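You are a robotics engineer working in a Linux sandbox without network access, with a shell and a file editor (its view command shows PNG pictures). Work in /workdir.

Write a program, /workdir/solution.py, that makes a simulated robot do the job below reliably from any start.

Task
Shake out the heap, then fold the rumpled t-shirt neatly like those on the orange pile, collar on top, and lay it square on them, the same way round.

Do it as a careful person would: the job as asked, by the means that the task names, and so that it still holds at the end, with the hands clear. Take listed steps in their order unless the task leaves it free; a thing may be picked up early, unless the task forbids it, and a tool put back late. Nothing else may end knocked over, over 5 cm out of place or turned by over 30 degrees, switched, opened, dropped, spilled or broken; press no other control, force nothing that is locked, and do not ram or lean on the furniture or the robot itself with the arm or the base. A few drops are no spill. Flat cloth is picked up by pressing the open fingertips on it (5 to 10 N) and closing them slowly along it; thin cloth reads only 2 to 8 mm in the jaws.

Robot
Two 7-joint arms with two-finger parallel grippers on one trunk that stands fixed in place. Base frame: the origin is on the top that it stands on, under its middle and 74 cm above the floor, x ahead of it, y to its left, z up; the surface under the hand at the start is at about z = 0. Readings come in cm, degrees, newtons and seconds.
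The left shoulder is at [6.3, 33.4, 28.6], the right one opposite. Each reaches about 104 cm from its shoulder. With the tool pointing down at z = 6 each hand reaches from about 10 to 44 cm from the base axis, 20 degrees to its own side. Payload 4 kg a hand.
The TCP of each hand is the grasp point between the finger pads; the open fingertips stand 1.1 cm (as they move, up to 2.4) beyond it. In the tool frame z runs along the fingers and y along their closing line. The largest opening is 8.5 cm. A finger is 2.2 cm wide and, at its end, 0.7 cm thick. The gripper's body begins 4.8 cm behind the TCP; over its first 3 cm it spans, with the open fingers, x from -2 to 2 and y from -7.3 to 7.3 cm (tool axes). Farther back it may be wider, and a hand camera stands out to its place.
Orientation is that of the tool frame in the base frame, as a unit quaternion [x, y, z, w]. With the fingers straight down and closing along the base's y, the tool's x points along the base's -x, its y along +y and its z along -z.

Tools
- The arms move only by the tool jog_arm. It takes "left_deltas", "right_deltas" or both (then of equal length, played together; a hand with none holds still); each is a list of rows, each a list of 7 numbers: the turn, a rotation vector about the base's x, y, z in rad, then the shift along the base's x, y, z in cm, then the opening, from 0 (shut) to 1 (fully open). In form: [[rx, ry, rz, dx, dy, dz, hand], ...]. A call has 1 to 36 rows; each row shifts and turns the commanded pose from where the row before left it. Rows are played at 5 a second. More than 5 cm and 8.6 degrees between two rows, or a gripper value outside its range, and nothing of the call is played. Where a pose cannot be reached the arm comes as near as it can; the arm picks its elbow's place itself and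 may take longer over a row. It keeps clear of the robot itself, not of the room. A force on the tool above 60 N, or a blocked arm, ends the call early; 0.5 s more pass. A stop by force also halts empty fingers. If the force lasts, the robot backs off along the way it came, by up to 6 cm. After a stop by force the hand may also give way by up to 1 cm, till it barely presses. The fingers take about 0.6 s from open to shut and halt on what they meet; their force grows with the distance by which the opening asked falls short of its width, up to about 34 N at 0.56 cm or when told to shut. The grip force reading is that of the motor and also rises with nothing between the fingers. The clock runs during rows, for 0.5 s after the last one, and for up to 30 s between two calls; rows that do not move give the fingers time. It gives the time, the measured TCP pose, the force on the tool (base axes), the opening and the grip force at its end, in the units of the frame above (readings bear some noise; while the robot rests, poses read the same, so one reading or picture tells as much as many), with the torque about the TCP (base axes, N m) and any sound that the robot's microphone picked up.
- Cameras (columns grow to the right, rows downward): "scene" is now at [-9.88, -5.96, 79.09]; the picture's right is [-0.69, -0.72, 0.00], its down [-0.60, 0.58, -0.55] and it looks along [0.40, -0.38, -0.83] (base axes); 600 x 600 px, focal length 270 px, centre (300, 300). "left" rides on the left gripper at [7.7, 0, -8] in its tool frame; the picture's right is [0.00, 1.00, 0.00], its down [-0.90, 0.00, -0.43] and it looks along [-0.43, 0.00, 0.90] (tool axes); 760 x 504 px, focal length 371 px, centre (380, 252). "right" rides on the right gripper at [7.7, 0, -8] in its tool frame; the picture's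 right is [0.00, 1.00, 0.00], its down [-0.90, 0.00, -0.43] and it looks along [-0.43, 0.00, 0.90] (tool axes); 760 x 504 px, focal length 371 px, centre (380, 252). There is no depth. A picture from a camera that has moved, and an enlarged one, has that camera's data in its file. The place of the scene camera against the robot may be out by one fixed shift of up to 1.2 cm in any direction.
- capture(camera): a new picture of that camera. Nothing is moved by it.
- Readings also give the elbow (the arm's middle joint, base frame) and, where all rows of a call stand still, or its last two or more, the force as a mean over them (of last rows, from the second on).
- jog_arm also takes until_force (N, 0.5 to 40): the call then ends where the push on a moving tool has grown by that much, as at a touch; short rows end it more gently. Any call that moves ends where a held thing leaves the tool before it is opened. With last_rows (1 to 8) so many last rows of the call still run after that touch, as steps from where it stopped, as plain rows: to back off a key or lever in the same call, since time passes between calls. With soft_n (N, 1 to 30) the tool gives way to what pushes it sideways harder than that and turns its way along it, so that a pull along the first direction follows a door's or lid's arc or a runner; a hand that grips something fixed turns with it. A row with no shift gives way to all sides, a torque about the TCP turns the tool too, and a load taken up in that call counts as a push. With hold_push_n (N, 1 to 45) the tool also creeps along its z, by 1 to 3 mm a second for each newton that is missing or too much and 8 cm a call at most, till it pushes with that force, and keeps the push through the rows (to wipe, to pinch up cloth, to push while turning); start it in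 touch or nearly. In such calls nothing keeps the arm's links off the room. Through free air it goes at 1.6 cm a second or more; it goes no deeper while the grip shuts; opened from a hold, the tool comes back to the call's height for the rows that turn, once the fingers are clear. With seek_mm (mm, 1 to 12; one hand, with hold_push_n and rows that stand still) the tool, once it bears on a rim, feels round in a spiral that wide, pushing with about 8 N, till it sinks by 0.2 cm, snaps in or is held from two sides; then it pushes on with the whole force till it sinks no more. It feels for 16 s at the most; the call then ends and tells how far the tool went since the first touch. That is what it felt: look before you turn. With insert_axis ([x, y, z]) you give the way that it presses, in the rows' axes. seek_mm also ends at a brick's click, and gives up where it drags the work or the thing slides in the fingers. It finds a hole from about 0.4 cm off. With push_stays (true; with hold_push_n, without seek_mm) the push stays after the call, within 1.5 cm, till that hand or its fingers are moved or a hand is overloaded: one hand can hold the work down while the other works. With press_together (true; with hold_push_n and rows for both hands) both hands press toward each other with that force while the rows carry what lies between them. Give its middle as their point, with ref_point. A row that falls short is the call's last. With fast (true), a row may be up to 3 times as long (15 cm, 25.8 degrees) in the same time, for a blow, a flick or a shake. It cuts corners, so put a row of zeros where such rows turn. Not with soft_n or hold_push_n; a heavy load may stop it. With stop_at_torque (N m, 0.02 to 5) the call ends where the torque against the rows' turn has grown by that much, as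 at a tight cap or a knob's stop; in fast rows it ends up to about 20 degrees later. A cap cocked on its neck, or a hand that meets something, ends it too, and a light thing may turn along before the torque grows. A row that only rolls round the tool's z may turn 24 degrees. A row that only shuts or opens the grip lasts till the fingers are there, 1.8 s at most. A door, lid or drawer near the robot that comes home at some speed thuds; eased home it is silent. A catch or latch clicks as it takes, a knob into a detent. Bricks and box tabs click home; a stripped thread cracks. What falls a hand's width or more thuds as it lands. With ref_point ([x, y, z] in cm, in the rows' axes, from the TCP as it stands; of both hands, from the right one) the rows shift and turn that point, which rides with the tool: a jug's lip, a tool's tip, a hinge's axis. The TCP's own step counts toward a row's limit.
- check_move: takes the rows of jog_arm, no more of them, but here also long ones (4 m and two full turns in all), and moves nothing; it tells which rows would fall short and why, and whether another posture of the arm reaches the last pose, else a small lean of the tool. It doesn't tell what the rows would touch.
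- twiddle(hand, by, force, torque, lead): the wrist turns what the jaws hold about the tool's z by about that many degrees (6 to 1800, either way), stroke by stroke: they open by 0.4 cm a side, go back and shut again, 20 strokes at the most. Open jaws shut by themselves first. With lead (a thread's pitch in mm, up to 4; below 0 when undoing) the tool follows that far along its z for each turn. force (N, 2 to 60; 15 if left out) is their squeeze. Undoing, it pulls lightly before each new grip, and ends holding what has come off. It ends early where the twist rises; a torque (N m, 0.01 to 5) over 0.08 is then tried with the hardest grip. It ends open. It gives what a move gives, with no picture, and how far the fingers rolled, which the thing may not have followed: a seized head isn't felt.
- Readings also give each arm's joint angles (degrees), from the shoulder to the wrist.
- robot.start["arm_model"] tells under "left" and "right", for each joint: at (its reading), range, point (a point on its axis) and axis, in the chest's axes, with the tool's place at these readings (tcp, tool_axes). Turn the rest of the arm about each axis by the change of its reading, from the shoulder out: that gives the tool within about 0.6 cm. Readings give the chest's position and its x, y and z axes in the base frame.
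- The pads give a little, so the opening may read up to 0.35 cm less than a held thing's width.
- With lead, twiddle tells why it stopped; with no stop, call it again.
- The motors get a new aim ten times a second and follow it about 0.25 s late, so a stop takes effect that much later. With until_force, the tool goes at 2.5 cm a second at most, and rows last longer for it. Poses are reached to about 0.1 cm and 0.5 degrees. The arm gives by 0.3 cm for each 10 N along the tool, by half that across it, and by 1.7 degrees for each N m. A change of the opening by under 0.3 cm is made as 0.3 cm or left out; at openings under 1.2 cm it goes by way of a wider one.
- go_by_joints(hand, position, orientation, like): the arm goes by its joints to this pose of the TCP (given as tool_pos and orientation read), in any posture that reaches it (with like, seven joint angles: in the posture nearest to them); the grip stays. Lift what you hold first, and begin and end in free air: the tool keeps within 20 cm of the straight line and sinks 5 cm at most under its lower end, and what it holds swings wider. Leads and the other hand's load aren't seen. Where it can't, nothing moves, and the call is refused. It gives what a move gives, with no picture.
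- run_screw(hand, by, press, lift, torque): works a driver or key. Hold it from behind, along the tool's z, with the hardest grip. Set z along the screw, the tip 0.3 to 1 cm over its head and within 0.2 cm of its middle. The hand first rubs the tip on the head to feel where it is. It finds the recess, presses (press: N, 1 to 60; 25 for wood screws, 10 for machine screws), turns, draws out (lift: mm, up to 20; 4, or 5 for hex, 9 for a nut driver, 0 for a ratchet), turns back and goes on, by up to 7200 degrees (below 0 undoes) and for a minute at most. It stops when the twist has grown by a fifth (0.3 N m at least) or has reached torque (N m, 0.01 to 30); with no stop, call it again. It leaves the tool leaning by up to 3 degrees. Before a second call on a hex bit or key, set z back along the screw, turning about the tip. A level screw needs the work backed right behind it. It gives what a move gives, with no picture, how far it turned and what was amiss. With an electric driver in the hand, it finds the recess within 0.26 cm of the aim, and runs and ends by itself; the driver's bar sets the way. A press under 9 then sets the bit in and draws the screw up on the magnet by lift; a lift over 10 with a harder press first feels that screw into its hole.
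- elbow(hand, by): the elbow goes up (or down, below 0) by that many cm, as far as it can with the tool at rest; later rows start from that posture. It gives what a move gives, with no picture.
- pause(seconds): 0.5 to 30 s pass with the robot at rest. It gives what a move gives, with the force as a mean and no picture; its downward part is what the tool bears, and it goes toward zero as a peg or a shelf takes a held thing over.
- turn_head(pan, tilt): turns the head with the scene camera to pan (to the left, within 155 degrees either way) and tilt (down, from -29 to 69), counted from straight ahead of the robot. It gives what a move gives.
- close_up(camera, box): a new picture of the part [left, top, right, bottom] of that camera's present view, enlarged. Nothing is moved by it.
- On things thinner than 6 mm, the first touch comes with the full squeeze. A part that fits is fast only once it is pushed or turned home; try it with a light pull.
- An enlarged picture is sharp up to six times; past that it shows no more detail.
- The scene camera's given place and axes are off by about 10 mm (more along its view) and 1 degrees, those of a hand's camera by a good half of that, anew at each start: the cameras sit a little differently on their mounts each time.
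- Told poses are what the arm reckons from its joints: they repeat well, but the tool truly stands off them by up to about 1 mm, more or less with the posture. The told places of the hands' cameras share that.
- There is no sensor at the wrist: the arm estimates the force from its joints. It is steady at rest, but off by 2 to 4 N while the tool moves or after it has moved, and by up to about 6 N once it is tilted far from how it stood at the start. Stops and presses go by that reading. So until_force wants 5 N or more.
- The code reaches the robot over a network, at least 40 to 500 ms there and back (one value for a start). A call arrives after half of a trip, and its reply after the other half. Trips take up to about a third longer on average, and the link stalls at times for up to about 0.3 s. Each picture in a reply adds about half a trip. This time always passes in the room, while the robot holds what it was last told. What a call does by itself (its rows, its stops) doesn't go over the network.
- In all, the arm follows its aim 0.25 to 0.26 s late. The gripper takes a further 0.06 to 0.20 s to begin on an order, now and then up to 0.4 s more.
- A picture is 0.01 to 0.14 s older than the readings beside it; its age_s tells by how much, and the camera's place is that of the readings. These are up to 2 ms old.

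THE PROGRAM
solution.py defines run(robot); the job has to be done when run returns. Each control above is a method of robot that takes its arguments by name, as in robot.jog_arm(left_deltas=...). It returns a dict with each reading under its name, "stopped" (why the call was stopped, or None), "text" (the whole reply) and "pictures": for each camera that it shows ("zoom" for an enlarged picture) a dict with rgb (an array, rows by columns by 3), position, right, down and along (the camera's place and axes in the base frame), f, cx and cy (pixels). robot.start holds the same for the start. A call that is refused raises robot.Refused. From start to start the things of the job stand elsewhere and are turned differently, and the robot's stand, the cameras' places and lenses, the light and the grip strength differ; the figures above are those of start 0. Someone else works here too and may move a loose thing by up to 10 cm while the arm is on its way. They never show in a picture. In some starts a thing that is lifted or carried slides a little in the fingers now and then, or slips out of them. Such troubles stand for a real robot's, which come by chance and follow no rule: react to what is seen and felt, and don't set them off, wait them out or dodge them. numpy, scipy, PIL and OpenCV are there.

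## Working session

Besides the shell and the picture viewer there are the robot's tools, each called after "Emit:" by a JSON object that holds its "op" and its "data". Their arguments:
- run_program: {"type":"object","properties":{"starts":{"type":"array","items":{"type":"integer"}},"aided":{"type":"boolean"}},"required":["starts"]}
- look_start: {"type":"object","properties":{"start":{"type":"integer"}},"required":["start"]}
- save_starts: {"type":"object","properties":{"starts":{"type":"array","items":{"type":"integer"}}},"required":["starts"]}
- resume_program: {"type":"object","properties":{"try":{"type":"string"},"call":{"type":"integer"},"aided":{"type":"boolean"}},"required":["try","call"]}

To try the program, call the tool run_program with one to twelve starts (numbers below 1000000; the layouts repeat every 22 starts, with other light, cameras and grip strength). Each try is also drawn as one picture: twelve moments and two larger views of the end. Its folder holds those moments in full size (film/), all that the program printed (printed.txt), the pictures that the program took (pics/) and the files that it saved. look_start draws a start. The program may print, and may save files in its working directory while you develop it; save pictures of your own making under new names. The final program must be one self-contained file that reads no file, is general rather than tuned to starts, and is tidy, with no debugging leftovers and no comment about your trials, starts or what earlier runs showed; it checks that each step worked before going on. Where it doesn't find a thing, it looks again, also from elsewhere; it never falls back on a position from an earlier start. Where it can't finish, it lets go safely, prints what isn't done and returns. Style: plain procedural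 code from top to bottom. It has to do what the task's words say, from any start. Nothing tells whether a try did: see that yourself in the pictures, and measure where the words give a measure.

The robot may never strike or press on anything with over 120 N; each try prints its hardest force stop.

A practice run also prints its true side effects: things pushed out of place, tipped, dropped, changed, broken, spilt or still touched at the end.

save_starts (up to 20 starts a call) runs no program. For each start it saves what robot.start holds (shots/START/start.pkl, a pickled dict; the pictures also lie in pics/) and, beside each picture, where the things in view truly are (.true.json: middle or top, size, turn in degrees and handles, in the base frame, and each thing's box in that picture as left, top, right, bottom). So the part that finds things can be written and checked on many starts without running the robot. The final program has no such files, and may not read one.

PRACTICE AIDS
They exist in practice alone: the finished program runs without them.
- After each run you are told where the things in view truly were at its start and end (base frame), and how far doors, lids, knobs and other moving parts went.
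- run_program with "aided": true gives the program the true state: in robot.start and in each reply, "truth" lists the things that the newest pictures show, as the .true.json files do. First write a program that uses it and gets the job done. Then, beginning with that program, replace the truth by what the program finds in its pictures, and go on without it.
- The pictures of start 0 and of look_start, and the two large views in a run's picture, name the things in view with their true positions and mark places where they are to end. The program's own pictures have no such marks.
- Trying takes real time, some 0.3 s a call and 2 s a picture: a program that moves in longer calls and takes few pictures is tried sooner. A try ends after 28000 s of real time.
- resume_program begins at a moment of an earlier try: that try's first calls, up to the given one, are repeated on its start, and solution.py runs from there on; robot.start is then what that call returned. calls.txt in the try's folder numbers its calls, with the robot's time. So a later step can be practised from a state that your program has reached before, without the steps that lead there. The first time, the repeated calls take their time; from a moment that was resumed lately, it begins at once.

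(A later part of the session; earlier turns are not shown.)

```bash
cd /workdir; cat src/10_basics.py src/20_camera.py src/30_arms.py
```

```text
import cv2
import numpy as np
from functools import cache as remembered
from itertools import islice
from scipy.ndimage import distance_transform_edt, map_coordinates
from scipy.optimize import least_squares
from scipy.spatial.transform import Rotation
from scipy.stats import theilslopes
from types import SimpleNamespace

HANDS = ("left", "right")
OTHER = {"left": "right", "right": "left"}
SIGNS = {"left": 1, "right": -1}
UP = np.array([0.0, 0.0, 1.0])

# What the program knows so far: the robot, its last reading, the room, the pile and the cameras' mounts.
known = SimpleNamespace()


class Failed(Exception):
    """A step did not work."""


def unit(degrees):
    a = np.radians(degrees)
    return np.stack([np.cos(a), np.sin(a)], -1)


def angle(v):
    v = np.asarray(v)
    return np.degrees(np.arctan2(v[..., 1], v[..., 0]))


def wrap(degrees):
    return (degrees + 180) % 360 - 180


def length(v):
    return np.linalg.norm(v, axis=-1)


def normed(v):
    return v / np.maximum(length(v), 1e-9)[..., None]


def at(xy, z):
    """Points of the table's plan, raised to the height z."""
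    xy = np.asarray(xy, float)[..., :2]
    return np.concatenate([xy, np.broadcast_to(z, xy.shape[:-1])[..., None]], -1)


def placed(points, frames):
    """Points given in a frame's own axes, in the base frame; a frame is [x, y, heading of its x axis]."""
    points, frames = np.asarray(points, float), np.asarray(frames, float)[..., None, :]
    xy = frames[..., :2] + points[:, :1] * unit(frames[..., 2]) + points[:, 1:2] * unit(frames[..., 2] + 90)
    return xy if points.shape[1] == 2 else at(xy, points[:, 2])


def within(xy, frame):
    """Points of the base frame in the axes of the frame."""
    return (np.asarray(xy)[..., :2] - frame[:2]) @ unit(frame[2] + np.array([0, 90])).T


# ---------------------------------------------------------------- cameras and the room

TABLE_WIDTH = 70.0


def corrected(pic, mount):
    """The picture with its camera shifted (cm) and turned (degrees) along the camera's own axes."""
    told = np.array([pic["right"], pic["down"], pic["along"]], float)
    right, down, along = Rotation.from_rotvec(np.radians(mount[3:])).as_matrix() @ told
    return dict(pic, position=pic["position"] + mount[:3] @ told, right=right, down=down, along=along)


def project(pic, points):
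    d = np.asarray(points, float) - pic["position"]
    depth = np.maximum(d @ pic["along"], 1e-3)
    return np.stack([pic["cx"] - 0.5 + pic["f"] * (d @ pic["right"]) / depth,
                     pic["cy"] - 0.5 + pic["f"] * (d @ pic["down"]) / depth], -1)


def ray(pic, pixels):
    pixels = np.asarray(pixels, float) + 0.5
    return (pic["along"] + (pixels[..., :1] - pic["cx"]) / pic["f"] * pic["right"]
            + (pixels[..., 1:] - pic["cy"]) / pic["f"] * pic["down"])


def sample(image, pixels, outside=0):
    pixels = np.clip(pixels, -1e4, 1e4).astype(np.float32)
    return cv2.remap(image, pixels[..., 0], pixels[..., 1], cv2.INTER_LINEAR, borderValue=outside)


def redness(rgb):
    """About 0 on grey things and 0.4 or more on orange cloth, whatever the light."""
    rgb = cv2.GaussianBlur(rgb.astype(np.float32), (0, 0), 0.8)
    return (rgb[..., 0] - rgb[..., 2]) / (rgb[..., 0] + rgb[..., 2] + 12)


def grey_brightness(pic):
    """Log brightness of the picture; NaN on and near cloth and the robot."""
    light = cv2.GaussianBlur(pic["rgb"].astype(np.float32).mean(2), (0, 0), 0.8)
    hidden = (redness(pic["rgb"]) > 0.25) | pic["robot"]
    hidden = cv2.dilate(hidden.astype(np.uint8), np.ones((7, 7))) > 0
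    return np.where(hidden, np.nan, np.log(light + 5)).astype(np.float32)


def find_corner(pics):
    """The heading of the back wall and the distances of the back and end walls, roughly."""
    grid = np.stack(np.meshgrid(*[np.arange(-110, 110, 0.5)] * 2), -1)
    votes = []
    for pic in pics:
        plan = sample(grey_brightness(pic), project(pic, at(grid, 0)), np.nan)
        dy, dx = np.gradient(cv2.GaussianBlur(plan, (0, 0), 1.0), 0.5)
        edge = np.hypot(dx, dy) > 0.03
        votes.append(np.c_[grid[edge], angle(np.c_[dx[edge], dy[edge]]), np.minimum(np.hypot(dx, dy)[edge], 0.15)])
    votes = np.vstack(votes)
    distances = np.arange(15, 110, 0.5)

    def strongest_line(votes, heading):
        v = votes[abs(wrap(votes[:, 2] - heading)) < 6]
        weight = np.histogram(v[:, :2] @ unit(heading), distances, weights=v[:, 3])[0]
        weight = np.convolve(weight, [1, 2, 3, 3, 3, 2, 1], "same")
        return weight.max(), distances[weight.argmax()]

    corners = []
    for heading in range(360):
        weight, back = strongest_line(votes, heading)
        on_table = abs(back - votes[:, :2] @ unit(heading) - TABLE_WIDTH / 2) < TABLE_WIDTH / 2 - 4
        end_weight, end = strongest_line(votes[on_table], heading + 90)
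        corners.append((weight * end_weight, heading, back, end))
    return np.array(max(corners)[1:])


def wall_foot(room, wall, along, beyond=0.0):
    """Points where the table meets the back (0) or end (1) wall, so far from their corner."""
    normal, side = unit(room[0] + 90 * wall), unit(room[0] + 90 - 90 * wall)
    xy = (room[1 + wall] + np.asarray(beyond))[..., None] * normal + (room[2 - wall] - along)[..., None] * side
    return at(xy, 0)


def edge_pixels(pic, light, room, wall, reach):
    """Pixels within reach (cm) of a wall's foot at which the dark table gives way to the light wall."""
    along = np.arange(2.0, (130, 62)[wall], 1.0)
    beyond = np.arange(-reach - 1, reach + 1, 0.05)
    pixels = project(pic, wall_foot(room, wall, along[:, None], beyond[None]))
    rise = np.gradient(cv2.GaussianBlur(sample(light, pixels, np.nan), (0, 0), 2.5, sigmaY=0.01), 0.05, axis=1)
    rise = np.nan_to_num(rise, nan=-1)[:, 16:-16]
    best = rise.argmax(1)
    rows = np.flatnonzero((rise.max(1) > 0.2) & (best > 0) & (best < rise.shape[1] - 1))
    return pixels[rows, best[rows] + 16]


def calibrate(shots, room):
    """Fit the walls and the three cameras' mounts so that all pictures agree on the walls' feet."""
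    cameras = ("scene",) + HANDS
    spread = np.array([[0.9] * 3 + [0.7] * 3, [0.4] * 3 + [0.4] * 3, [0.4] * 3 + [0.4] * 3])
    lights = [grey_brightness(pic) for _, pic in shots]
    x = np.r_[room, np.zeros(18)]

    def views(x):
        return [corrected(pic, x[3:].reshape(3, 6)[cameras.index(name)]) for name, pic in shots]

    def misfit(x, edges):
        pics, out = views(x), [x[3:] / spread.ravel()]
        for shot, wall, pixels in edges:
            ends = wall_foot(x, wall, np.array([0.0, 50.0])) - pics[shot]["position"]
            off = normed(ray(pics[shot], pixels)) @ normed(np.cross(*ends)) / 0.004
            out.append(off / np.sqrt(1 + (off / 2) ** 2))
        return np.concatenate(out)

    for reach in (5, 2.5, 1.2):
        edges = [(i, wall, edge_pixels(pic, lights[i], x, wall, reach))
                 for i, pic in enumerate(views(x)) for wall in (0, 1)]
        x = least_squares(misfit, x, args=([e for e in edges if len(e[2]) > 6],), max_nfev=25).x
    return x[:3], dict(zip(cameras, x[3:].reshape(3, 6)))


# ---------------------------------------------------------------- the arms' geometry
# A pose is [x, y, z, yaw, lean x, lean y, opening]: yaw is the heading of the hand's camera side, the lean is
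# how far (degrees) and which way the fingers point off straight down, and the opening is in cm.

UPPER_ARM, FOREARM, HAND = 42.1, 31.4, 31.0
FULL_OPENING, PINCH_OPENING = 8.5, 3.5
# Balls (x, y, z, radius) in the tool's frame that cover the hand; the first four open with the fingers.
HAND_BALLS = np.array([[0, 0.3, 1.0, 1.2], [0, -0.3, 1.0, 1.2], [0, 1.5, -2.5, 1.7], [0, -1.5, -2.5, 1.7],
                       [0, 5.2, -7, 2.0], [0, -5.2, -7, 2.0], [0, 0, -9, 4.0], [8.3, 0, -9.2, 3.0],
                       [5, 2.7, -15.5, 2.6], [5, -2.7, -15.5, 2.6], [0, 0, -15, 4.5], [0, 0, -23, 5.2],
                       [0, 0, -HAND, 7.0]])
RADII = np.r_[HAND_BALLS[:, 3], 6.0, 6.0, 7.5, 6.5, 6.5, 6.5]
ELBOW_DRIFT = np.r_[np.zeros(len(HAND_BALLS)), 1.0, 2.0, 3.0, 1.0]  # more room for an elbow that is not known
LEANS = np.vstack([[0, 0]] + [tilt * unit(np.arange(0, 360, 360 / n)) for tilt, n in
                              ((10, 8), (20, 12), (30, 16), (42, 16), (55, 16), (70, 20), (85, 20))])


def changed(pose, shift=(0, 0, 0), opening=None):
    """The pose, shifted and with another opening."""
    pose = np.array(pose, float)
    pose[..., :3] += shift
    if opening is not None:
        pose[..., 6] = opening
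    return pose


def tool_turn(poses):
    poses = np.atleast_2d(poses)
    zero = np.zeros(len(poses))
    return (Rotation.from_rotvec(np.radians(np.c_[poses[:, 5], -poses[:, 4], zero]))
            * Rotation.from_rotvec(np.radians(np.c_[zero, zero, poses[:, 3]])) * Rotation.from_quat([1, 0, 0, 0]))


def poses_of(places, turns, opening):
    """Poses for the TCP's places and the tool's turns."""
    fingers = turns.apply(UP).reshape(-1, 3)
    lean = normed(fingers[:, :2]) * np.degrees(np.arccos(np.clip(-fingers[:, 2:], -1, 1)))
    upright = Rotation.from_rotvec(np.radians(np.c_[-lean[:, 1], lean[:, 0], 0 * lean[:, 0]])) * turns
    return np.c_[np.reshape(places, (-1, 3)), angle(upright.apply([1, 0, 0])), lean, np.full(len(lean), opening)]


def chain(hand, joints):
    """For rows of joint angles: a point on each joint's axis, the axes, and the tool's place and turn."""
    model, joints = known.model[hand], np.atleast_2d(joints)
    turn, shift, points, axes = np.eye(3)[None], known.chest[None], [], []
    for point, axis, change in zip(model["point"], model["axis"], np.radians(joints - model["at"]).T):
        step = Rotation.from_rotvec(change[:, None] * normed(axis)).as_matrix()
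        place = turn @ point + shift
        turn = turn @ step
        shift = place - turn @ point
        points.append(turn @ point + shift)
        axes.append(turn @ axis)
    return np.stack(points, 1), np.stack(axes, 1), turn @ model["tcp"] + shift, turn @ model["tool_axes"].T


def stepped(hand, joints, pose, free=1.0):
    """The joint angles after the smallest move of the free joints toward the pose, which is how the arm moves."""
    points, axes, tcp, turn = chain(hand, joints)
    slopes = np.concatenate([np.cross(axes, tcp[:, None] - points), 30 * axes], 2).transpose(0, 2, 1) * free
    error = np.c_[pose[:3] - tcp, 30 * (tool_turn(pose) * Rotation.from_matrix(turn).inv()).as_rotvec()]
    step = np.degrees(np.linalg.pinv(slopes, 1e-3) @ error[..., None])[..., 0]
    return joints + step / np.maximum(abs(step).max(1, keepdims=True) / 25, 1)


def postures(hand, pose):
    """Joint angles that reach the pose with the elbow straight up, and swung a little to either side."""
    heading = angle(arm_shape(hand, pose)[0][0, len(HAND_BALLS) - 1] - known.shoulder[hand])
    ways = np.sign(known.model[hand]["axis"][:, 2])
    joints = np.array([[heading * ways[0], 25, twist, 85, 0, 75, (pose[3] - heading) * ways[6]]
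                       for twist in (0, -20, 20, -40, 40)])
    for _ in range(14):
        joints = stepped(hand, joints, pose, np.arange(7) != 2)
    return joints[length(chain(hand, joints)[2] - pose[:3]) < 0.5]


def arm_shape(hand, poses, joints=None):
    """The balls that cover the arm at each pose, and the room (about cm) that its joints have left.

    Without joint angles, the elbow is taken to point straight up.
    """
    poses = np.atleast_2d(poses)
    axes, shoulder = tool_turn(poses).as_matrix(), known.shoulder[hand]
    local = np.tile(HAND_BALLS[:, :3], (len(poses), 1, 1))
    local[:, :4, 1] += np.sign(HAND_BALLS[:4, 1]) * poses[:, 6:] / 2
    balls = poses[:, None, :3] + local @ axes.transpose(0, 2, 1)
    wrist = balls[:, -1]
    if joints is None:
        span, out = length(wrist - shoulder), normed(wrist - shoulder)
        cos = np.clip((UPPER_ARM ** 2 + span ** 2 - FOREARM ** 2) / (2 * UPPER_ARM * span), -1, 1)[:, None]
        elbow = shoulder + UPPER_ARM * (cos * out + np.sqrt(1 - cos ** 2) * normed(UP - out[:, 2:] * out))
        forearm, heading = normed(wrist - elbow), angle(out)
        bend = np.degrees(np.arccos(np.clip((forearm * axes[:, :, 2]).sum(1), -1, 1)))
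        hinge, level = np.cross(forearm, axes[:, :, 2]), at(unit(heading + 90), 0)
        hinge = hinge * np.sign((hinge * level).sum(1, keepdims=True) + 0.1) + 0.05 * level
        roll = angle(np.c_[-(hinge * axes[:, :, 1]).sum(1), (hinge * axes[:, :, 0]).sum(1)])
        roll = poses[:, 3] - heading + wrap(roll - poses[:, 3] + heading)
        forward = ((elbow - shoulder)[:, :2] * unit(heading)).sum(1)
        room = np.minimum.reduce([72.5 - span, span - 25, (114 - bend) / 3, 1.6 + bend / 12, (166 - abs(roll)) / 5,
                                  length(wrist[:, :2] - shoulder[:2]) - 12, (135 - abs(heading)) / 5,
                                  (forward + 22) / 6])
    else:
        elbow, (low, high) = chain(hand, joints)[0][:, 3], known.model[hand]["range"].T
        room = np.atleast_2d(np.minimum(joints - low, high - joints)).min(1) / 3
    links = [wrist + (elbow - wrist) * k for k in (1 / 3, 2 / 3, 1)]
    links += [elbow + (shoulder - elbow) * k for k in (1 / 3, 2 / 3, 1)]
    return np.concatenate([balls, np.stack(links, 1)], 1), room


def present_shape(hand):
    return arm_shape(hand, known.pose[hand], np.array(known.reading[hand + "_joint angles"]))[0]


def wall_distances(xy):
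    """How far points are from the back wall and from the end wall."""
    xy = np.asarray(xy)[..., :2]
    return known.room[1] - xy @ unit(known.room[0]), known.room[2] - xy @ unit(known.room[0] + 90)


def gaps(balls, radii, others, other_radii):
    d = balls[..., :, None, :] - others[..., None, :, :]
    return (np.sqrt(np.einsum("...i,...i", d, d)) - radii[:, None] - other_radii).min((-1, -2))


def pile_distance(xy):
    beyond = abs(within(xy, known.pile)) - known.pile_size / 2
    return length(np.maximum(beyond, 0)) + np.minimum(beyond.max(-1), 0)


def room_clearance(balls, drift=0.0):
    """The least room (cm) between an arm's balls and the walls, the table and the pile."""
    moving, radii, n = balls[:, :-2], RADII[:-2], len(HAND_BALLS)
    rooms = [np.minimum(*wall_distances(moving)) - radii - drift, (moving[..., 2] - radii)[:, 4:] - 1]
    if known.pile is not None:
        rooms.append(np.maximum(pile_distance(moving[:, 2:n]), moving[:, 2:n, 2] - known.pile_top) - radii[2:n] + 1.5)
    return np.hstack(rooms).min(1)


def clearance(hand, poses, other_balls=None, joints=None):
    """The least room (about cm) that each pose leaves: to joint limits, the room, the trunk and both arms."""
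    balls, play_left = arm_shape(hand, poses, joints)
    moving, radii, n = balls[:, :-2], RADII[:-2], len(HAND_BALLS)
    trunk = np.hypot(np.maximum(abs(moving[..., 0] + 2) - 4, 0), moving[..., 1]) - 5 - radii
    rooms = [play_left, room_clearance(balls, ELBOW_DRIFT if joints is None else 0), trunk.min(1),
             gaps(balls[:, :n], RADII[:n], balls[:, -2:], RADII[-2:])]
    for shoulder in known.shoulder.values():
        above = np.maximum(moving[:, :n, 2] - shoulder[2], 0)
        rooms.append((np.hypot(length(moving[:, :n, :2] - shoulder[:2]), above) - 5 - radii[:n]).min(1))
    if other_balls is not None:
        rooms.append(gaps(balls[:, 4:-1], RADII[4:-1], other_balls[..., 4:, :], RADII[4:]) - 1)
    return np.minimum.reduce(rooms)


def between(poses, count):
    """The path through the poses with so many steps to each leg."""
    poses = np.asarray(poses, float)
    part = np.arange(1, count + 1)[:, None] / count
    steps = poses[..., :-1, None, :] + part * np.diff(poses, axis=-2)[..., None, :]
    return steps.reshape(*poses.shape[:-2], -1, poses.shape[-1])


def other_shape(hand, paths):
    """The balls of the other arm: along its path if it has one, else where it is."""
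    return arm_shape(OTHER[hand], paths[OTHER[hand]])[0] if OTHER[hand] in paths else present_shape(OTHER[hand])


def path_clearance(paths):
    """The least room along the hands' paths (of equal length); a hand without one stays where it is."""
    dense = {h: between(paths[h], 4) for h in paths}
    return min(clearance(h, dense[h], other_shape(h, dense)).min() for h in paths)


def strain(room):
    return np.maximum(3.5 - room, 0) ** 2 + 40 * np.maximum(1 - room, 0)


def opened(poses, outward, opening=PINCH_OPENING):
    """The poses with the fingers open, the inner one where the shut fingertips were."""
    poses = np.atleast_2d(poses)
    _, across, along = tool_turn(poses).as_matrix().transpose(2, 0, 1)
    sweep = across * np.sign(across[:, :2] @ unit(outward))[:, None] * opening / 2
    return changed(poses, sweep + along * (finger_length(0) - finger_length(opening)), opening)


def best_leans(hand, points, yaws, outward, others):
    """For the best of the yaws: (cost, poses) with the shut fingertips at the points, leaning only as needed.

    With an outward heading the path starts with a pinch, which needs both fingertips level.
    """
    best = (np.inf, None)
    for yaw, extra in sorted(yaws, key=lambda option: option[1]):
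        if extra > best[0]:
            break
        first = known.pose[hand][None, 4:6] if outward is None else np.arange(-40, 41, 10)[:, None] * unit(yaw[0])
        total, before, came, stages = np.zeros(len(first)), first, [], []
        for i, point in enumerate(points):
            leans = np.vstack([first, LEANS[length(LEANS) < 45 + 1.5 * point[2]]]) if i else first
            poses = np.c_[np.tile([*point, yaw[i]], (len(leans), 1)), leans, np.zeros(len(leans))]
            poses[:, :3] = hand_point(poses)
            room = clearance(hand, poses if i or outward is None else opened(poses, outward),
                             None if others is None else others[i % len(others)])
            change = length(leans[:, None] - before[None])
            ways = total + 0.12 * change + 0.002 * change ** 2
            came.append(ways.argmin(1))
            total, before = ways.min(1) + strain(room) + (0.02 if i else 0.08) * length(leans), leans
            stages.append(poses)
            if total.min() + extra > best[0]:
                break
        else:
            picks = [int(total.argmin())]
            for step in came[:0:-1]:
                picks.insert(0, step[picks[0]])
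            best = total.min() + extra, np.array([stage[k] for stage, k in zip(stages, picks)])
    return best


def finger_length(opening):
    """How far the fingertips stand beyond the TCP."""
    return np.minimum(np.sqrt(5.71 ** 2 - (np.asarray(opening) / 2 - 0.49) ** 2) - 3.2, 2.45)


def hand_point(tip_poses):
    """Where the TCP is when the fingertips are at the pose's point; leaning tips stand on their lower edge."""
    tip_poses = np.atleast_2d(tip_poses)
    axes = tool_turn(tip_poses).as_matrix()
    return (tip_poses[:, :3] - finger_length(tip_poses[:, 6:]) * axes[:, :, 2]
            + 0.9 * abs(axes[:, 2, :1]) * UP)


def yaw_choices(hand, point, closing, slack):
    """(yaw, cost) for each way to have the fingers close within slack degrees of a heading."""
    heading = angle(point[:2] - known.shoulder[hand][:2])
    yaws = []
    for off in np.arange(-slack, slack + 1, 15 if slack < 60 else 30):
        for side in (90, -90):
            yaw = heading + wrap(closing + off + side - heading)
            if abs(yaw - heading) < 165:
                yaws.append((yaw, 0.08 * abs(off) * (slack < 90) + 0.015 * abs(yaw - heading)))
    return yaws


def plan_strokes(points, outward=None, slack=15, turn=0.0):
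    """(cost, poses) for one or both hands' fingertips to run through their points together.

    The hands turn by about turn (in all, or up to each point). With outward, the heading from the cloth to its
    edge, the first points are pinches; without, the hands go on from where they are.
    """
    paths, costs = {}, {}
    for hand in (list(points) * 2)[:2 * len(points) - 1]:
        other, part = OTHER[hand], np.linspace(0, 1, len(points[hand]))
        turns = turn * part if np.isscalar(turn) else np.asarray(turn)
        in_the_way = other in paths or (other not in points and not known.pose[other][6])
        if outward is None:
            yaws = [(known.pose[hand][3] + turns + off * part, 0.06 * abs(off))
                    for off in range(-slack, slack + 1, 30 if slack > 15 else 15)]
        else:
            yaws = [(yaw + turns, cost) for yaw, cost in yaw_choices(hand, points[hand][0], outward, slack)]
        costs[hand], paths[hand] = best_leans(hand, np.asarray(points[hand], float), yaws, outward,
                                              other_shape(hand, paths) if in_the_way else None)
    return sum(costs.values()) + strain(path_clearance(paths) + 1), paths
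```

```bash
cd /workdir; cat src/40_moves.py src/50_looking.py src/60_table.py
```

```text
# ---------------------------------------------------------------- moving

def measured_pose(hand, near_yaw):
    pose = poses_of(known.reading[hand + "_tool_pos"], Rotation.from_quat(known.reading[hand + "_orientation"]),
                    min(known.reading[hand + "_width"], FULL_OPENING))[0]
    pose[3] = near_yaw + wrap(pose[3] - near_yaw)
    return pose


def joints_now(hand):
    return np.array(known.reading[hand + "_joint angles"])


def fingertips(hand):
    pose = known.pose[hand]
    return 2 * pose[:3] - hand_point(pose)[0]


def rows_through(paths, step=4.8, turn=8.0):
    """The hands' paths, cut into equal numbers of poses a row apart."""
    counts = np.max([np.maximum(length(np.diff(path[:, :3], axis=0)) / step, length(np.diff(path[:, 3:6], axis=0)) / turn)
                     for path in paths.values()], 0)
    counts = np.maximum(np.ceil(counts - 1e-6), 1).astype(int)
    return {h: np.vstack([path[:1]] + [between(path[i:i + 2], n) for i, n in enumerate(counts)])
            for h, path in paths.items()}


def from_here(paths):
    return {h: np.vstack([known.pose[h], path]) for h, path in paths.items()}


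def foreseen(hand, starts, poses):
    """The joint angles at each of the poses (first axis) for each start, as the elbow drifts on the way."""
    joints = [np.atleast_2d(starts)]
    for pose in between(poses, 2):
        joints.append(stepped(hand, joints[-1], pose))
    return np.array(joints[::2])


def foreseen_room(hand, starts, rows):
    """The room that the arm will have at each row, for each of its starting postures, and its joint angles."""
    other, joints = OTHER[hand], foreseen(hand, starts, rows[hand])
    beside = present_shape(other)
    if other in rows:
        beside = arm_shape(other, rows[other], foreseen(other, joints_now(other), rows[other])[:, 0])[0]
    return np.array([clearance(hand, rows[hand], beside, joints[:, k]) for k in range(joints.shape[1])]), joints


def swing_room(hand, posture):
    """The room that the arm has while its joints go straight to the posture."""
    joints = between([joints_now(hand), posture], 12)
    places, turns = chain(hand, joints)[2:]
    poses = poses_of(places, Rotation.from_matrix(turns), known.pose[hand][6])
    strayed = length(places - known.pose[hand][:3]).max()
    return min(clearance(hand, poses, present_shape(OTHER[hand]), joints).min(), places[:, 2].min() - 5,
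               (20 if known.pose[hand][6] else 6) - strayed)


def ready_elbows(paths):
    """In free air: give each arm the posture from which its elbow keeps clearest along the paths. True if they do."""
    count = len(next(iter(paths.values())))
    rows = rows_through(from_here({**paths, **{h: [known.pose[h]] * count for h in HANDS if h not in paths}}))
    for hand in rows:
        pose = known.pose[hand]
        starts = np.vstack([joints_now(hand)] + [p for p in postures(hand, pose) if swing_room(hand, p) > 1])
        room, joints = foreseen_room(hand, starts, rows)
        cost = strain(room).max(1) + 0.05 * np.maximum(abs(joints[[0, -1], :, 2]) - 45, 0).sum(0)
        best = np.argmin(cost + (2.5 + 0.01 * abs(starts[:, 2])) * (np.arange(len(starts)) > 0))
        if best:
            log('   reset',hand,starts[0],'->',starts[best],room.min(1),cost)
            try:
                known.reading = known.robot.go_by_joints(hand=hand, position=pose[:3].tolist(), like=starts[best].tolist(),
                                                         orientation=tool_turn(pose).as_quat()[0].tolist())
            except known.robot.Refused as e:
                log('   refused',e)
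                continue
            pose[:6] = measured_pose(hand, pose[3])[:6]
    return not any(len(tight_rows(foreseen_room(h, joints_now(h), rows)[0][0])) for h in paths)


def tight_rows(room):
    return np.flatnonzero(room < min(-0.3, room[0] - 0.4))


def safe_rows(rows):
    """How many rows can be played before an arm comes too near the room. Elbows are raised where that helps."""
    count = len(next(iter(rows.values()))) - 1
    for hand in rows:
        for last_try in (False, True):
            room, joints = foreseen_room(hand, joints_now(hand), rows)
            tight = tight_rows(room[0])
            if not len(tight) or abs(joints[tight[0], 0, 2]) < 30:
                break
            if tight[0] > 4:
                count = min(count, tight[0] - 3)
            if tight[0] > 4 or last_try or abs(joints[0, 0, 2]) < 25:
                break
            log('   raise',hand,tight)
            known.reading = known.robot.elbow(hand=hand, by=15)
        count = min([count, *(tight_rows(room_clearance(arm_shape(hand, rows[hand], joints[:, 0])[0])) - 1)])
    if count < 1:
        raise Failed("an arm would come too near something")
    return int(count)


def play(paths, step=4.8, **options):
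    """Play the hands' lists of poses together, in rows of at most step cm. True if they were carried out."""
    rows = rows_through(from_here(paths), step, 24.0 if options.get("fast") else 8.0)
    while len(next(iter(rows.values()))) > 1:
        count, deltas = safe_rows({h: poses[:37] for h, poses in rows.items()}), {}
        for hand, poses in rows.items():
            turns = tool_turn(poses[:count + 1])
            deltas[hand + "_deltas"] = np.c_[(turns[1:] * turns[:-1].inv()).as_rotvec(),
                                             np.diff(poses[:count + 1, :3], axis=0),
                                             np.clip(poses[1:count + 1, 6] / FULL_OPENING, 0, 1)].tolist()
            rows[hand], known.pose[hand] = poses[count:], poses[count].copy()
        known.reading = known.robot.jog_arm(**deltas, **options)
        for hand in paths:
            known.pose[hand][:6] = measured_pose(hand, known.pose[hand][3])[:6]
        if known.reading["stopped"] or "out of reach" in known.reading["text"]:
            return False
    return True


def duration(paths):
    """About how many rows the paths (poses along the last axis but one) take."""
    legs = np.diff(paths, axis=-2)
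    return np.maximum(length(legs[..., :3]) / 4.8, length(legs[..., 3:6]) / 8).sum(-1)


def detours(hand, goal, count):
    """The straight way to the goal and random ways round, each through two poses in between."""
    rng, start, shoulder = np.random.default_rng(count), known.pose[hand], known.shoulder[hand][:2]
    ways = np.tile(start + np.array([[0], [1 / 3], [2 / 3], [1]]) * (goal - start), (count, 1, 1))
    size = np.linspace(0, 1, count)[:, None, None]
    part = np.sort(rng.random((count, 2, 1)), 1)
    ways[1:, 1:3, 3:6] = (start + part * (goal - start))[1:, :, 3:6]
    ends = np.array([start[:2], goal[:2]]) - shoulder
    ways[1::2, 1:3, :2] = shoulder + np.linspace(*length(ends), 4)[1:3, None] * unit(np.linspace(*angle(ends), 4)[1:3])
    ways[:, 1:3, :3] += size * (rng.normal(0, 11, (count, 1, 3)) + rng.normal(0, 5, (count, 2, 3)))
    ways[:, 1:3, 4:6] += size * rng.normal(0, 10, (count, 1, 2))
    ways[:, 1:3, 2] = np.maximum(ways[:, 1:3, 2], min(start[2], goal[2]))
    return ways


def clear_ways(goals):
    """Clear ways for the hands to go to their goals together, the quickest first."""
    first, last = (path_clearance({h: [end[h]] * 2 for h in goals}) for end in (known.pose, goals))
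    needed = np.interp(np.arange(21), [0, 7, 13, 20], np.minimum([first - 0.3, 1.5, 1.5, max(last - 0.3, -1)], 1.5))
    for count in (1, 40, 250):
        ways = {h: detours(h, goals[h], count) for h in goals}
        dense = {h: between(ways[h], 7).reshape(-1, 7) for h in goals}
        room = np.min([clearance(h, dense[h], other_shape(h, dense)).reshape(count, -1) for h in goals], 0)
        for k in np.argsort(np.max([duration(w) for w in ways.values()], 0)):
            if (room[k] > needed).all() and (k or count == 1):
                yield {h: ways[h][k, 1 if k else 3:] for h in goals}


def went(goals):
    """Bring hands to their goal poses through free air: together if they can, else one after the other. True if so."""
    for way in islice(clear_ways(goals), 4):
        if ready_elbows(way):
            if not play(way):
                raise Failed("a hand was held up on its way")
            return True
    for hand in HANDS if len(goals) == 2 else ():
        if path_clearance({hand: [goals[hand]] * 2}) > 0 and went({hand: goals[hand]}):
            return went({OTHER[hand]: goals[OTHER[hand]]})
    return False


def travel(*options):
    """Bring hands to the first of the sets of goals to which there is a clear way."""
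    if not any(went(goals) for goals in options):
        raise Failed("no clear way for the hands")


def best_poses(poses, cost, count=4):
    """The few poses that cost least and differ from each other."""
    best, cost = [], cost.copy()
    for _ in range(count):
        best.append(poses[cost.argmin()])
        cost[duration(np.stack([0 * poses + best[-1], poses], 1)) < 4] = np.inf
    return best


def begin(robot):
    """Note the robot's shoulders and where its hands are."""
    known.robot, known.reading = robot, robot.start
    known.chest = np.array(robot.start["chest position"])
    known.model = model = {h: {k: np.array(v) for k, v in robot.start["arm_model"][h].items()} for h in HANDS}
    known.shoulder = {h: known.chest + [*model[h]["point"][0][:2], model[h]["point"][1][2]] for h in HANDS}
    known.pose, known.pile = {}, None
    for hand in HANDS:
        heading = angle(robot.start[hand + "_tool_pos"] - known.shoulder[hand])
        known.pose[hand] = measured_pose(hand, heading + joints_now(hand)[6] * model[hand]["axis"][6][2])
    known.mount = {camera: np.zeros(6) for camera in ("scene",) + HANDS}


# ---------------------------------------------------------------- looking

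PIXEL = 0.25  # cm, in plan views
CAMERA_PLACE = np.array([7.7, 0.0, -8.0])
CAMERA_SIGHT = np.array([-0.2, 0.0, 0.98])  # the middle of what the fingers leave free of a hand camera's view


def with_robot(pic, camera):
    """The picture with a mask of what the robot may hide in it."""
    balls = [between([[0, 0, 0, 6], [0, 0, 6, 6], [-1, 0, 26, 5.5], [-4, 0, 34, 3], [-11, 0, 56, 3]], 8)]
    for hand in HANDS:
        shape = np.c_[present_shape(hand)[0], RADII]
        own = len(HAND_BALLS) if hand == camera else 0
        links = np.vstack([shape[[-8, -7, -4, -1]], [*at(shape[-1], 3), 5.0]])
        balls += [shape[own:len(HAND_BALLS)], between(links[2:] if own else links, 8)]
    balls = np.vstack(balls)
    depth = (balls[:, :3] - pic["position"]) @ pic["along"]
    balls, depth = balls[depth > balls[:, 3] + 2], depth[depth > balls[:, 3] + 2]
    rim = normed(np.cross(balls[:, None, :3] - pic["position"], at(unit(np.arange(0, 360, 20)), 0) @ [
        pic["right"], pic["down"], pic["along"]]))
    mask = np.zeros(pic["rgb"].shape[:2], np.uint8)
    for outline in project(pic, balls[:, None, :3] + (balls[:, None, 3:] + 0.4) * rim):
        cv2.fillConvexPoly(mask, np.clip(outline, -8000, 8000).astype(np.int32), 1)
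    if camera != "scene":
        half = known.pose[camera][6] / 2
        to_camera = np.array([[0, 1, 0], [-0.903, 0, -0.43], [-0.43, 0, 0.903]]) * 1.0
        for side in (1, -1):
            finger = [[x, side * y, z] for x in (-1.6, 1.6) for y, z in
                      ((half - 0.5, 3), (half + 1.5, 3), (half + 3.5, -2), (8, -5), (0, -5), (half - 0.5, -3.5))]
            seen = (finger - CAMERA_PLACE) @ to_camera.T
            outline = [pic["cx"], pic["cy"]] + pic["f"] * seen[:, :2] / seen[:, 2:]
            cv2.fillConvexPoly(mask, cv2.convexHull(outline.astype(np.int32)), 1)
    return dict(pic, robot=(mask > 0) & (redness(pic["rgb"]) < 0.3))


def take_picture(camera, points=None):
    """A new picture; of the scene camera, the part that holds the points can be had enlarged."""
    if points is None:
        pic = known.robot.capture(camera=camera)["pictures"][camera]
    else:
        pixels = project(known.scene, points)
        middle, size = (pixels.min(0) + pixels.max(0)) / 2, min(np.ptp(pixels, axis=0).max() / 2 + 4, 299)
        middle = np.clip(middle, size, 600 - size)
        box = [int(v) for v in (*(middle - size), *(middle + size))]
        pic = known.robot.close_up(camera=camera, box=box)["pictures"]["zoom"]
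    return with_robot(corrected(pic, known.mount[camera]), camera)


def square(middle, size, step=PIXEL):
    steps = np.arange(-size / 2, size / 2, step)
    return np.stack(np.meshgrid(steps, steps), -1) + np.asarray(middle)[:2]


def view_of(pic, points):
    """What the picture shows at a grid of points: the colours, and what is seen and what is cloth."""
    pixels = project(pic, points)
    seen = sample((~pic["robot"]).astype(np.uint8), pixels) > 0
    return SimpleNamespace(rgb=sample(pic["rgb"], pixels), seen=seen, pic=pic, xy=points[..., :2], z=points[0, 0, 2],
                           cloth=seen & (sample(redness(pic["rgb"]), pixels) > 0.33))


def plan_view(pic, middle, size, z):
    """The picture as seen from straight above at the height z."""
    return view_of(pic, at(square(middle, size), z))


def disc(radius):
    size = 2 * int(round(radius / PIXEL)) + 1
    return cv2.getStructuringElement(cv2.MORPH_ELLIPSE, (size, size))


def blobs(mask, least=15):
    """The mask's patches of at least so many square cm, holes filled, the largest first."""
    mask = cv2.morphologyEx(mask.astype(np.uint8), cv2.MORPH_CLOSE, disc(0.5))
    outlines = sorted(cv2.findContours(mask, cv2.RETR_EXTERNAL, cv2.CHAIN_APPROX_NONE)[0], key=cv2.contourArea)
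    return [cv2.drawContours(np.zeros_like(mask), [o], 0, 1, -1) > 0
            for o in outlines[::-1] if cv2.contourArea(o) * PIXEL ** 2 >= least]


def viewing_poses(hand, target, distance, goals, not_yaws=(), slant=0.06):
    """Poses from which the hand's camera sees the target; slant is the cost of a degree off straight down."""
    heading = angle(target[:2] - known.shoulder[hand][:2])
    poses = np.array([[0, 0, 0, heading + roll, *lean, FULL_OPENING] for roll in range(-150, 151, 20)
                      for lean in LEANS[length(LEANS) < 60]])
    axes = tool_turn(poses).as_matrix()
    sight = axes @ CAMERA_SIGHT
    poses[:, :3] = target - distance * sight - axes @ CAMERA_PLACE
    other = other_shape(hand, goals)
    cost = (strain(clearance(hand, poses, other) - 1) + slant * np.degrees(np.arccos(-sight[:, 2]))
            + 0.1 * duration(np.stack([0 * poses + known.pose[hand], poses], 1)))
    for yaw in not_yaws:
        cost += 0.2 * np.maximum(70 - abs(wrap(poses[:, 3] - yaw)), 0)
    return best_poses(poses, cost)


def aim_head(target):
    d = np.asarray(target) - known.scene["position"]
    known.reading = known.robot.turn_head(pan=float(angle(d)),
                                          tilt=float(min(angle([length(d[:2]), -d[2]]), 65)))
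    known.scene = take_picture("scene")


def scene_picture(points):
    """An enlarged picture of the points from the scene camera, which turns to them if it has to."""
    if normed(points.mean(0) - known.scene["position"]) @ known.scene["along"] < 0.9:
        aim_head(points.mean(0))
    return take_picture("scene", points)


def survey():
    """Find the walls and set the cameras right against each other. Gives the pictures that were taken."""
    shots = [(camera, with_robot(pic, camera)) for camera, pic in known.robot.start["pictures"].items()]
    known.scene = dict(shots)["scene"]
    known.room = find_corner([pic for _, pic in shots])
    yaws = {h: [known.pose[h][3]] for h in HANDS}
    for along in (20, 35):
        options = {}
        for hand in HANDS:
            side = wall_distances(known.shoulder[hand])[1] > wall_distances(known.shoulder[OTHER[hand]])[1]
            target = wall_foot(known.room, 0, along + 30.0 * side, -16.0)
            options[hand] = viewing_poses(hand, target, 45, {h: o[0] for h, o in options.items()}, yaws[hand], 0.02)
        travel(*(dict(zip(options, poses)) for poses in zip(*options.values())))
        yaws = {h: yaws[h] + [known.pose[h][3]] for h in HANDS}
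        shots += [(hand, take_picture(hand)) for hand in HANDS]
        aim_head(at((wall_foot(known.room, 0, 0.0)[:2] * (0.7 if along == 20 else 0.25) + [10, 0]), 0))
        shots.append(("scene", known.scene))
    known.room, known.mount = calibrate(shots, known.room)
    known.scene = corrected(known.scene, known.mount["scene"])
    return [(camera, corrected(pic, known.mount[camera])) for camera, pic in shots]


# ---------------------------------------------------------------- the pile and the free table

def common_view(pics, middle, size, z):
    """The plan view in which cloth is only what every picture that sees the place shows as cloth."""
    views = [plan_view(pic, middle, size, z) for pic in pics]
    seen = np.sum([view.seen for view in views], 0)
    cloth = np.sum([view.cloth for view in views], 0)
    back, end = wall_distances(views[0].xy)
    on_table = (back > 0) & (end > 0) & (back < TABLE_WIDTH + 5)
    return SimpleNamespace(xy=views[0].xy, seen=seen > 0, cloth=on_table & (cloth > 0.8 * seen))


def solid(mask):
    return np.any(blobs(mask) + [mask], 0)


def printed(view, blob):
    """The white print within a patch of cloth."""
    inner = cv2.erode(blob.astype(np.uint8), disc(1.0)) > 0
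    return inner & view.seen & (redness(view.rgb) < 0.3) & (view.rgb.mean(2) > np.median(view.rgb[blob].mean(1)))


def box_of(view, blob):
    """The frame (x along the longer sides) and the size of the box round a patch, and how well it fills it."""
    blob = cv2.morphologyEx(blob.astype(np.uint8), cv2.MORPH_OPEN, disc(1.0)) > 0
    middle, size, turn = cv2.minAreaRect(view.xy[blob].astype(np.float32))
    frame = np.array([*middle, turn + 90 * (size[1] > size[0])])
    return frame, np.array(sorted(size)[::-1]), blob.sum() * PIXEL ** 2 / np.prod(size)


def table_room(xy):
    """How far points are from the table's edges, from what stands on it and from what that hides of it."""
    xy, eye = np.asarray(xy)[..., :2], known.scene["position"]
    back, end = wall_distances(xy)
    rooms = [back, end, TABLE_WIDTH - back, known.room[2] + 32 - end, xy[..., 0] + 2, pile_distance(xy)]
    for post in [known.chest, *known.shoulder.values()]:
        shadow = (post[:2] - eye[:2]) * post[2] / (eye[2] - post[2])
        along = np.clip((xy - post[:2]) @ shadow / (shadow @ shadow), 0, 1)
        rooms.append(length(xy - post[:2] - along[..., None] * shadow) - 5.5)
    return np.minimum.reduce(rooms)


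def map_reach():
    """For each hand, the most room that it can have with its fingertips at each point of a grid over the table."""
    grid = np.stack(np.meshgrid(np.arange(-20, 92, 4.0), np.arange(-88, 92, 4.0), np.arange(0, 80, 20.0),
                                indexing="ij"), -1)
    back, end = wall_distances(grid)
    known.reach = {}
    for hand in HANDS:
        near = (np.minimum(back, end) > -3) & (back < TABLE_WIDTH + 15) & (length(grid - known.shoulder[hand]) < 95)
        points = grid[near]
        heading = angle(points - known.shoulder[hand])
        best = np.full(len(points), -6.0)
        for tilt, way in [(0, 0)] + [(t, w) for t in (25, 50, 75) for w in (0, -50, 50, -100, 100, 180)]:
            for roll in (0, -70, 70, -140, 140):
                rows = np.flatnonzero((best < 4 - 0.025 * tilt) & (tilt < 30 + 1.5 * points[:, 2]))
                poses = np.c_[points[rows], heading[rows] + roll, tilt * unit(heading[rows] + way), 0 * rows]
                poses[:, :3] = hand_point(poses)
                best[rows] = np.maximum(best[rows], np.minimum(clearance(hand, poses), 4.5) - 0.025 * tilt)
        known.reach[hand] = np.full(grid.shape[:3], -6.0)
        known.reach[hand][near] = best


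def reach_cost(hand, points):
    cells = (np.asarray(points) - [-20, -88, 0]) / [4, 4, 20]
    return strain(map_coordinates(known.reach[hand], np.moveaxis(cells, -1, 0), order=1, mode="nearest") - 0.5)


def pair_cost(left, right):
    """The cost of the two hands running through these points: for their reach, and for coming near each other."""
    part = np.array([1.0, 0.75, 0.5])[:, None]
    arms = [known.shoulder[h][:2] + part * (p[..., None, :2] - known.shoulder[h][:2]) for h, p in zip(HANDS, (left, right))]
    gap = length(arms[0][..., :, None, :] - arms[1][..., None, :, :]).min((-1, -2))
    crossing = 0.15 * np.maximum(20 - gap, 0) ** 2 + 0.3 * np.maximum(right[..., 1] - left[..., 1], 0)
    return reach_cost("left", left).max(-1) + reach_cost("right", right).max(-1) + crossing.max(-1)


def covered(outline):
    """Points a few cm apart that cover the polygon."""
    outline = np.array(outline, float)
    rim = np.vstack([between([a, b], int(length(b - a) / 6) + 1) for a, b in zip(outline, np.roll(outline, -1, 0))])
    return np.vstack([rim] + [rim.mean(0) + part * (rim[::n] - rim.mean(0)) for part, n in ((0.7, 2), (0.35, 4))])


def best_frames(lying, reach, count=1, margin=3.0, apart=5.0):
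    """(cost, frame) of the best places for a motion that leaves cloth within the outline; reach gives its own cost."""
    lying = np.asarray(lying, float)
    spots = np.stack(np.meshgrid(np.arange(-20, 90, 2.0), np.arange(-80, 80, 2.0)), -1).reshape(-1, 2)
    spots = spots[table_room(spots) > 4]
    frames = np.c_[np.repeat(spots, 36, 0), np.tile(np.arange(0, 360, 10), len(spots))]
    frames[:, :2] = placed(-lying.mean(0, keepdims=True), frames)[:, 0]
    room = table_room(placed(lying, frames)).min(1)
    frames = frames[room > min(room.max(), margin) - 9]
    cost = reach(frames)
    kept = np.argsort(cost)[:4000]
    frames, room = frames[kept], table_room(placed(covered(lying), frames[kept]))
    cost = cost[kept] + 0.25 * np.maximum(margin - room.min(1), 0) ** 2 + np.maximum(-room, 0).sum(1)
    cost -= 0.05 * room.min(1)
    middles, best = placed(lying.mean(0, keepdims=True), frames)[:, 0], []
    for _ in range(count):
        k = cost.argmin()
        best.append((cost[k], frames[k]))
        cost[length(middles - middles[k]) + abs(wrap(frames[:, 2] - frames[k, 2])) / 4 < apart] = np.inf
    return best


def resting_poses(hand, beside, spots=()):
    """Poses well clear of the other arm at the poses beside, which hide few of the spots."""
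    poses = np.array([[*at(known.shoulder[hand][:2] + out * unit(heading), z), heading + roll, *(tilt * unit(heading)),
                       PINCH_OPENING]
                      for out, z, tilt in ((30, 22, 0), (40, 22, 0), (34, 36, 0), (52, 45, 45), (24, 42, 0), (50, 72, 75))
                      for heading in range(-100, 101, 10) for roll in (-80, 0, 80)])
    room = np.min([clearance(hand, poses, other) for other in arm_shape(OTHER[hand], beside)[0]], 0)
    cost = strain(room - 1) + 0.15 * duration(np.stack([0 * poses + known.pose[hand], poses], 1))
    cost += 0.1 * np.maximum(20 - SIGNS[hand] * poses[:, 1], 0)
    if len(spots):
        balls = arm_shape(hand, poses)[0] - known.scene["position"]
        along = balls @ normed(spots - known.scene["position"]).T
        cost += 120 * (length(balls)[..., None] ** 2 - along ** 2 < (RADII[:, None] + 1) ** 2).any(1).mean(1)
    return best_poses(poses, cost)


def make_way(hand, path):
    """Take the other hand, if it is free, out of the way of this hand's path."""
    other, path = OTHER[hand], np.vstack([path[0], between(path, 2)])
    beside = clearance(hand, path, present_shape(other))
    if known.pose[other][6] and (beside < np.minimum(clearance(hand, path), 6)).any():
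        travel(*({other: pose} for pose in resting_poses(other, np.vstack([known.pose[hand], path]))))


def look_down(target, size, z, hands=HANDS, distance=42):
    """A plan view round the target from whichever of the free hands can look down on it best."""
    target = at(target, z)
    hand = min(hands, key=lambda h: reach_cost(h, target[None] + 30 * UP)[0] + 0.05 * length(target - known.pose[h][:3]))
    other, asides = OTHER[hand], [{}]
    if other in hands and length(known.pose[other][:2] - target[:2]) < 0.5 * size + 10:
        above = [[*at(target, 30), angle(target - known.shoulder[hand]), 0, 0, FULL_OPENING]]
        asides = [{other: pose} for pose in resting_poses(other, above)[:3]] + asides
    travel(*({**aside, hand: pose} for aside in asides for pose in viewing_poses(hand, target, distance, aside)[:5 - len(asides)]))
    return plan_view(take_picture(hand), target, size, z)


def stand_back(middle, radius):
    """Take both arms out of the scene camera's sight of the table round the middle."""
    spots = at(middle[:2] + covered(radius * unit(np.arange(0, 360, 45))), 0)
    spots = spots[table_room(spots) > 0]
    rights = resting_poses("right", [[36, 55, 22, 35, 0, 0, 0]], spots)
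    lefts = resting_poses("left", rights[0], spots)
    travel(*({"left": left, "right": right} for left, right in zip(lefts, rights)))


def watch(middle, size, z):
    """A plan view round the middle from the scene camera, with both arms out of its sight."""
    stand_back(middle, 0.4 * size)
    return plan_view(scene_picture(at(middle[:2] + 0.5 * size * unit(np.arange(0, 360, 30)), z)), middle, size, z)


def print_height(pics, middle):
    """The height at which the pictures agree best on what lies round the middle."""
    heights, agreement = np.arange(0.6, 10, 0.2), []
    for z in heights:
        views = [plan_view(pic, middle, 14, z) for pic in pics]
        greys = [redness(view.rgb).ravel() for view in views if view.seen.mean() > 0.9]
        agreement.append(np.corrcoef(greys).mean() if len(greys) > 1 else 0)
    return heights[np.argmax(agreement)]


def measure_pile(view, heap):
    """Note the pile's frame (x toward its collar) and size from a plan view at the height of its top."""
    own = length(view.xy - view.xy.mean((0, 1))) < length(view.xy - heap) + 4
    found = blobs(cv2.morphologyEx(solid(view.cloth & own).astype(np.uint8), cv2.MORPH_OPEN, disc(3)), 250)
    if not found or not printed(view, found[0]).any():
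        raise Failed("the pile was not seen")
    known.pile, known.pile_size, _ = box_of(view, found[0])
    if within(view.xy[printed(view, found[0])], known.pile)[:, 0].mean() > 0:
        known.pile[2] += 180
    log('pile',known.pile,known.pile_size); dbg(view,'pile',found[0])


def find_pile_and_heap(pics):
    """Tell the pile from the heap, measure the pile from above, and give the heap's middle."""
    view = common_view(pics, (30, 0), 170, 3.0)
    cores = blobs(cv2.morphologyEx(solid(view.cloth).astype(np.uint8), cv2.MORPH_OPEN, disc(4)), 120)
    if len(cores) < 2:
        raise Failed("the pile and the heap were not both seen")
    cores = sorted(cores[:2], key=lambda blob: -box_of(view, blob)[2] * blob.sum() ** 0.25)
    pile, heap = (view.xy[blob].mean(0) for blob in cores)
    close = look_down(pile, 44, 4.0).pic
    known.pile_top = print_height([close] + pics, pile)
    measure_pile(plan_view(close, pile, 44, known.pile_top), heap)
    return heap
```

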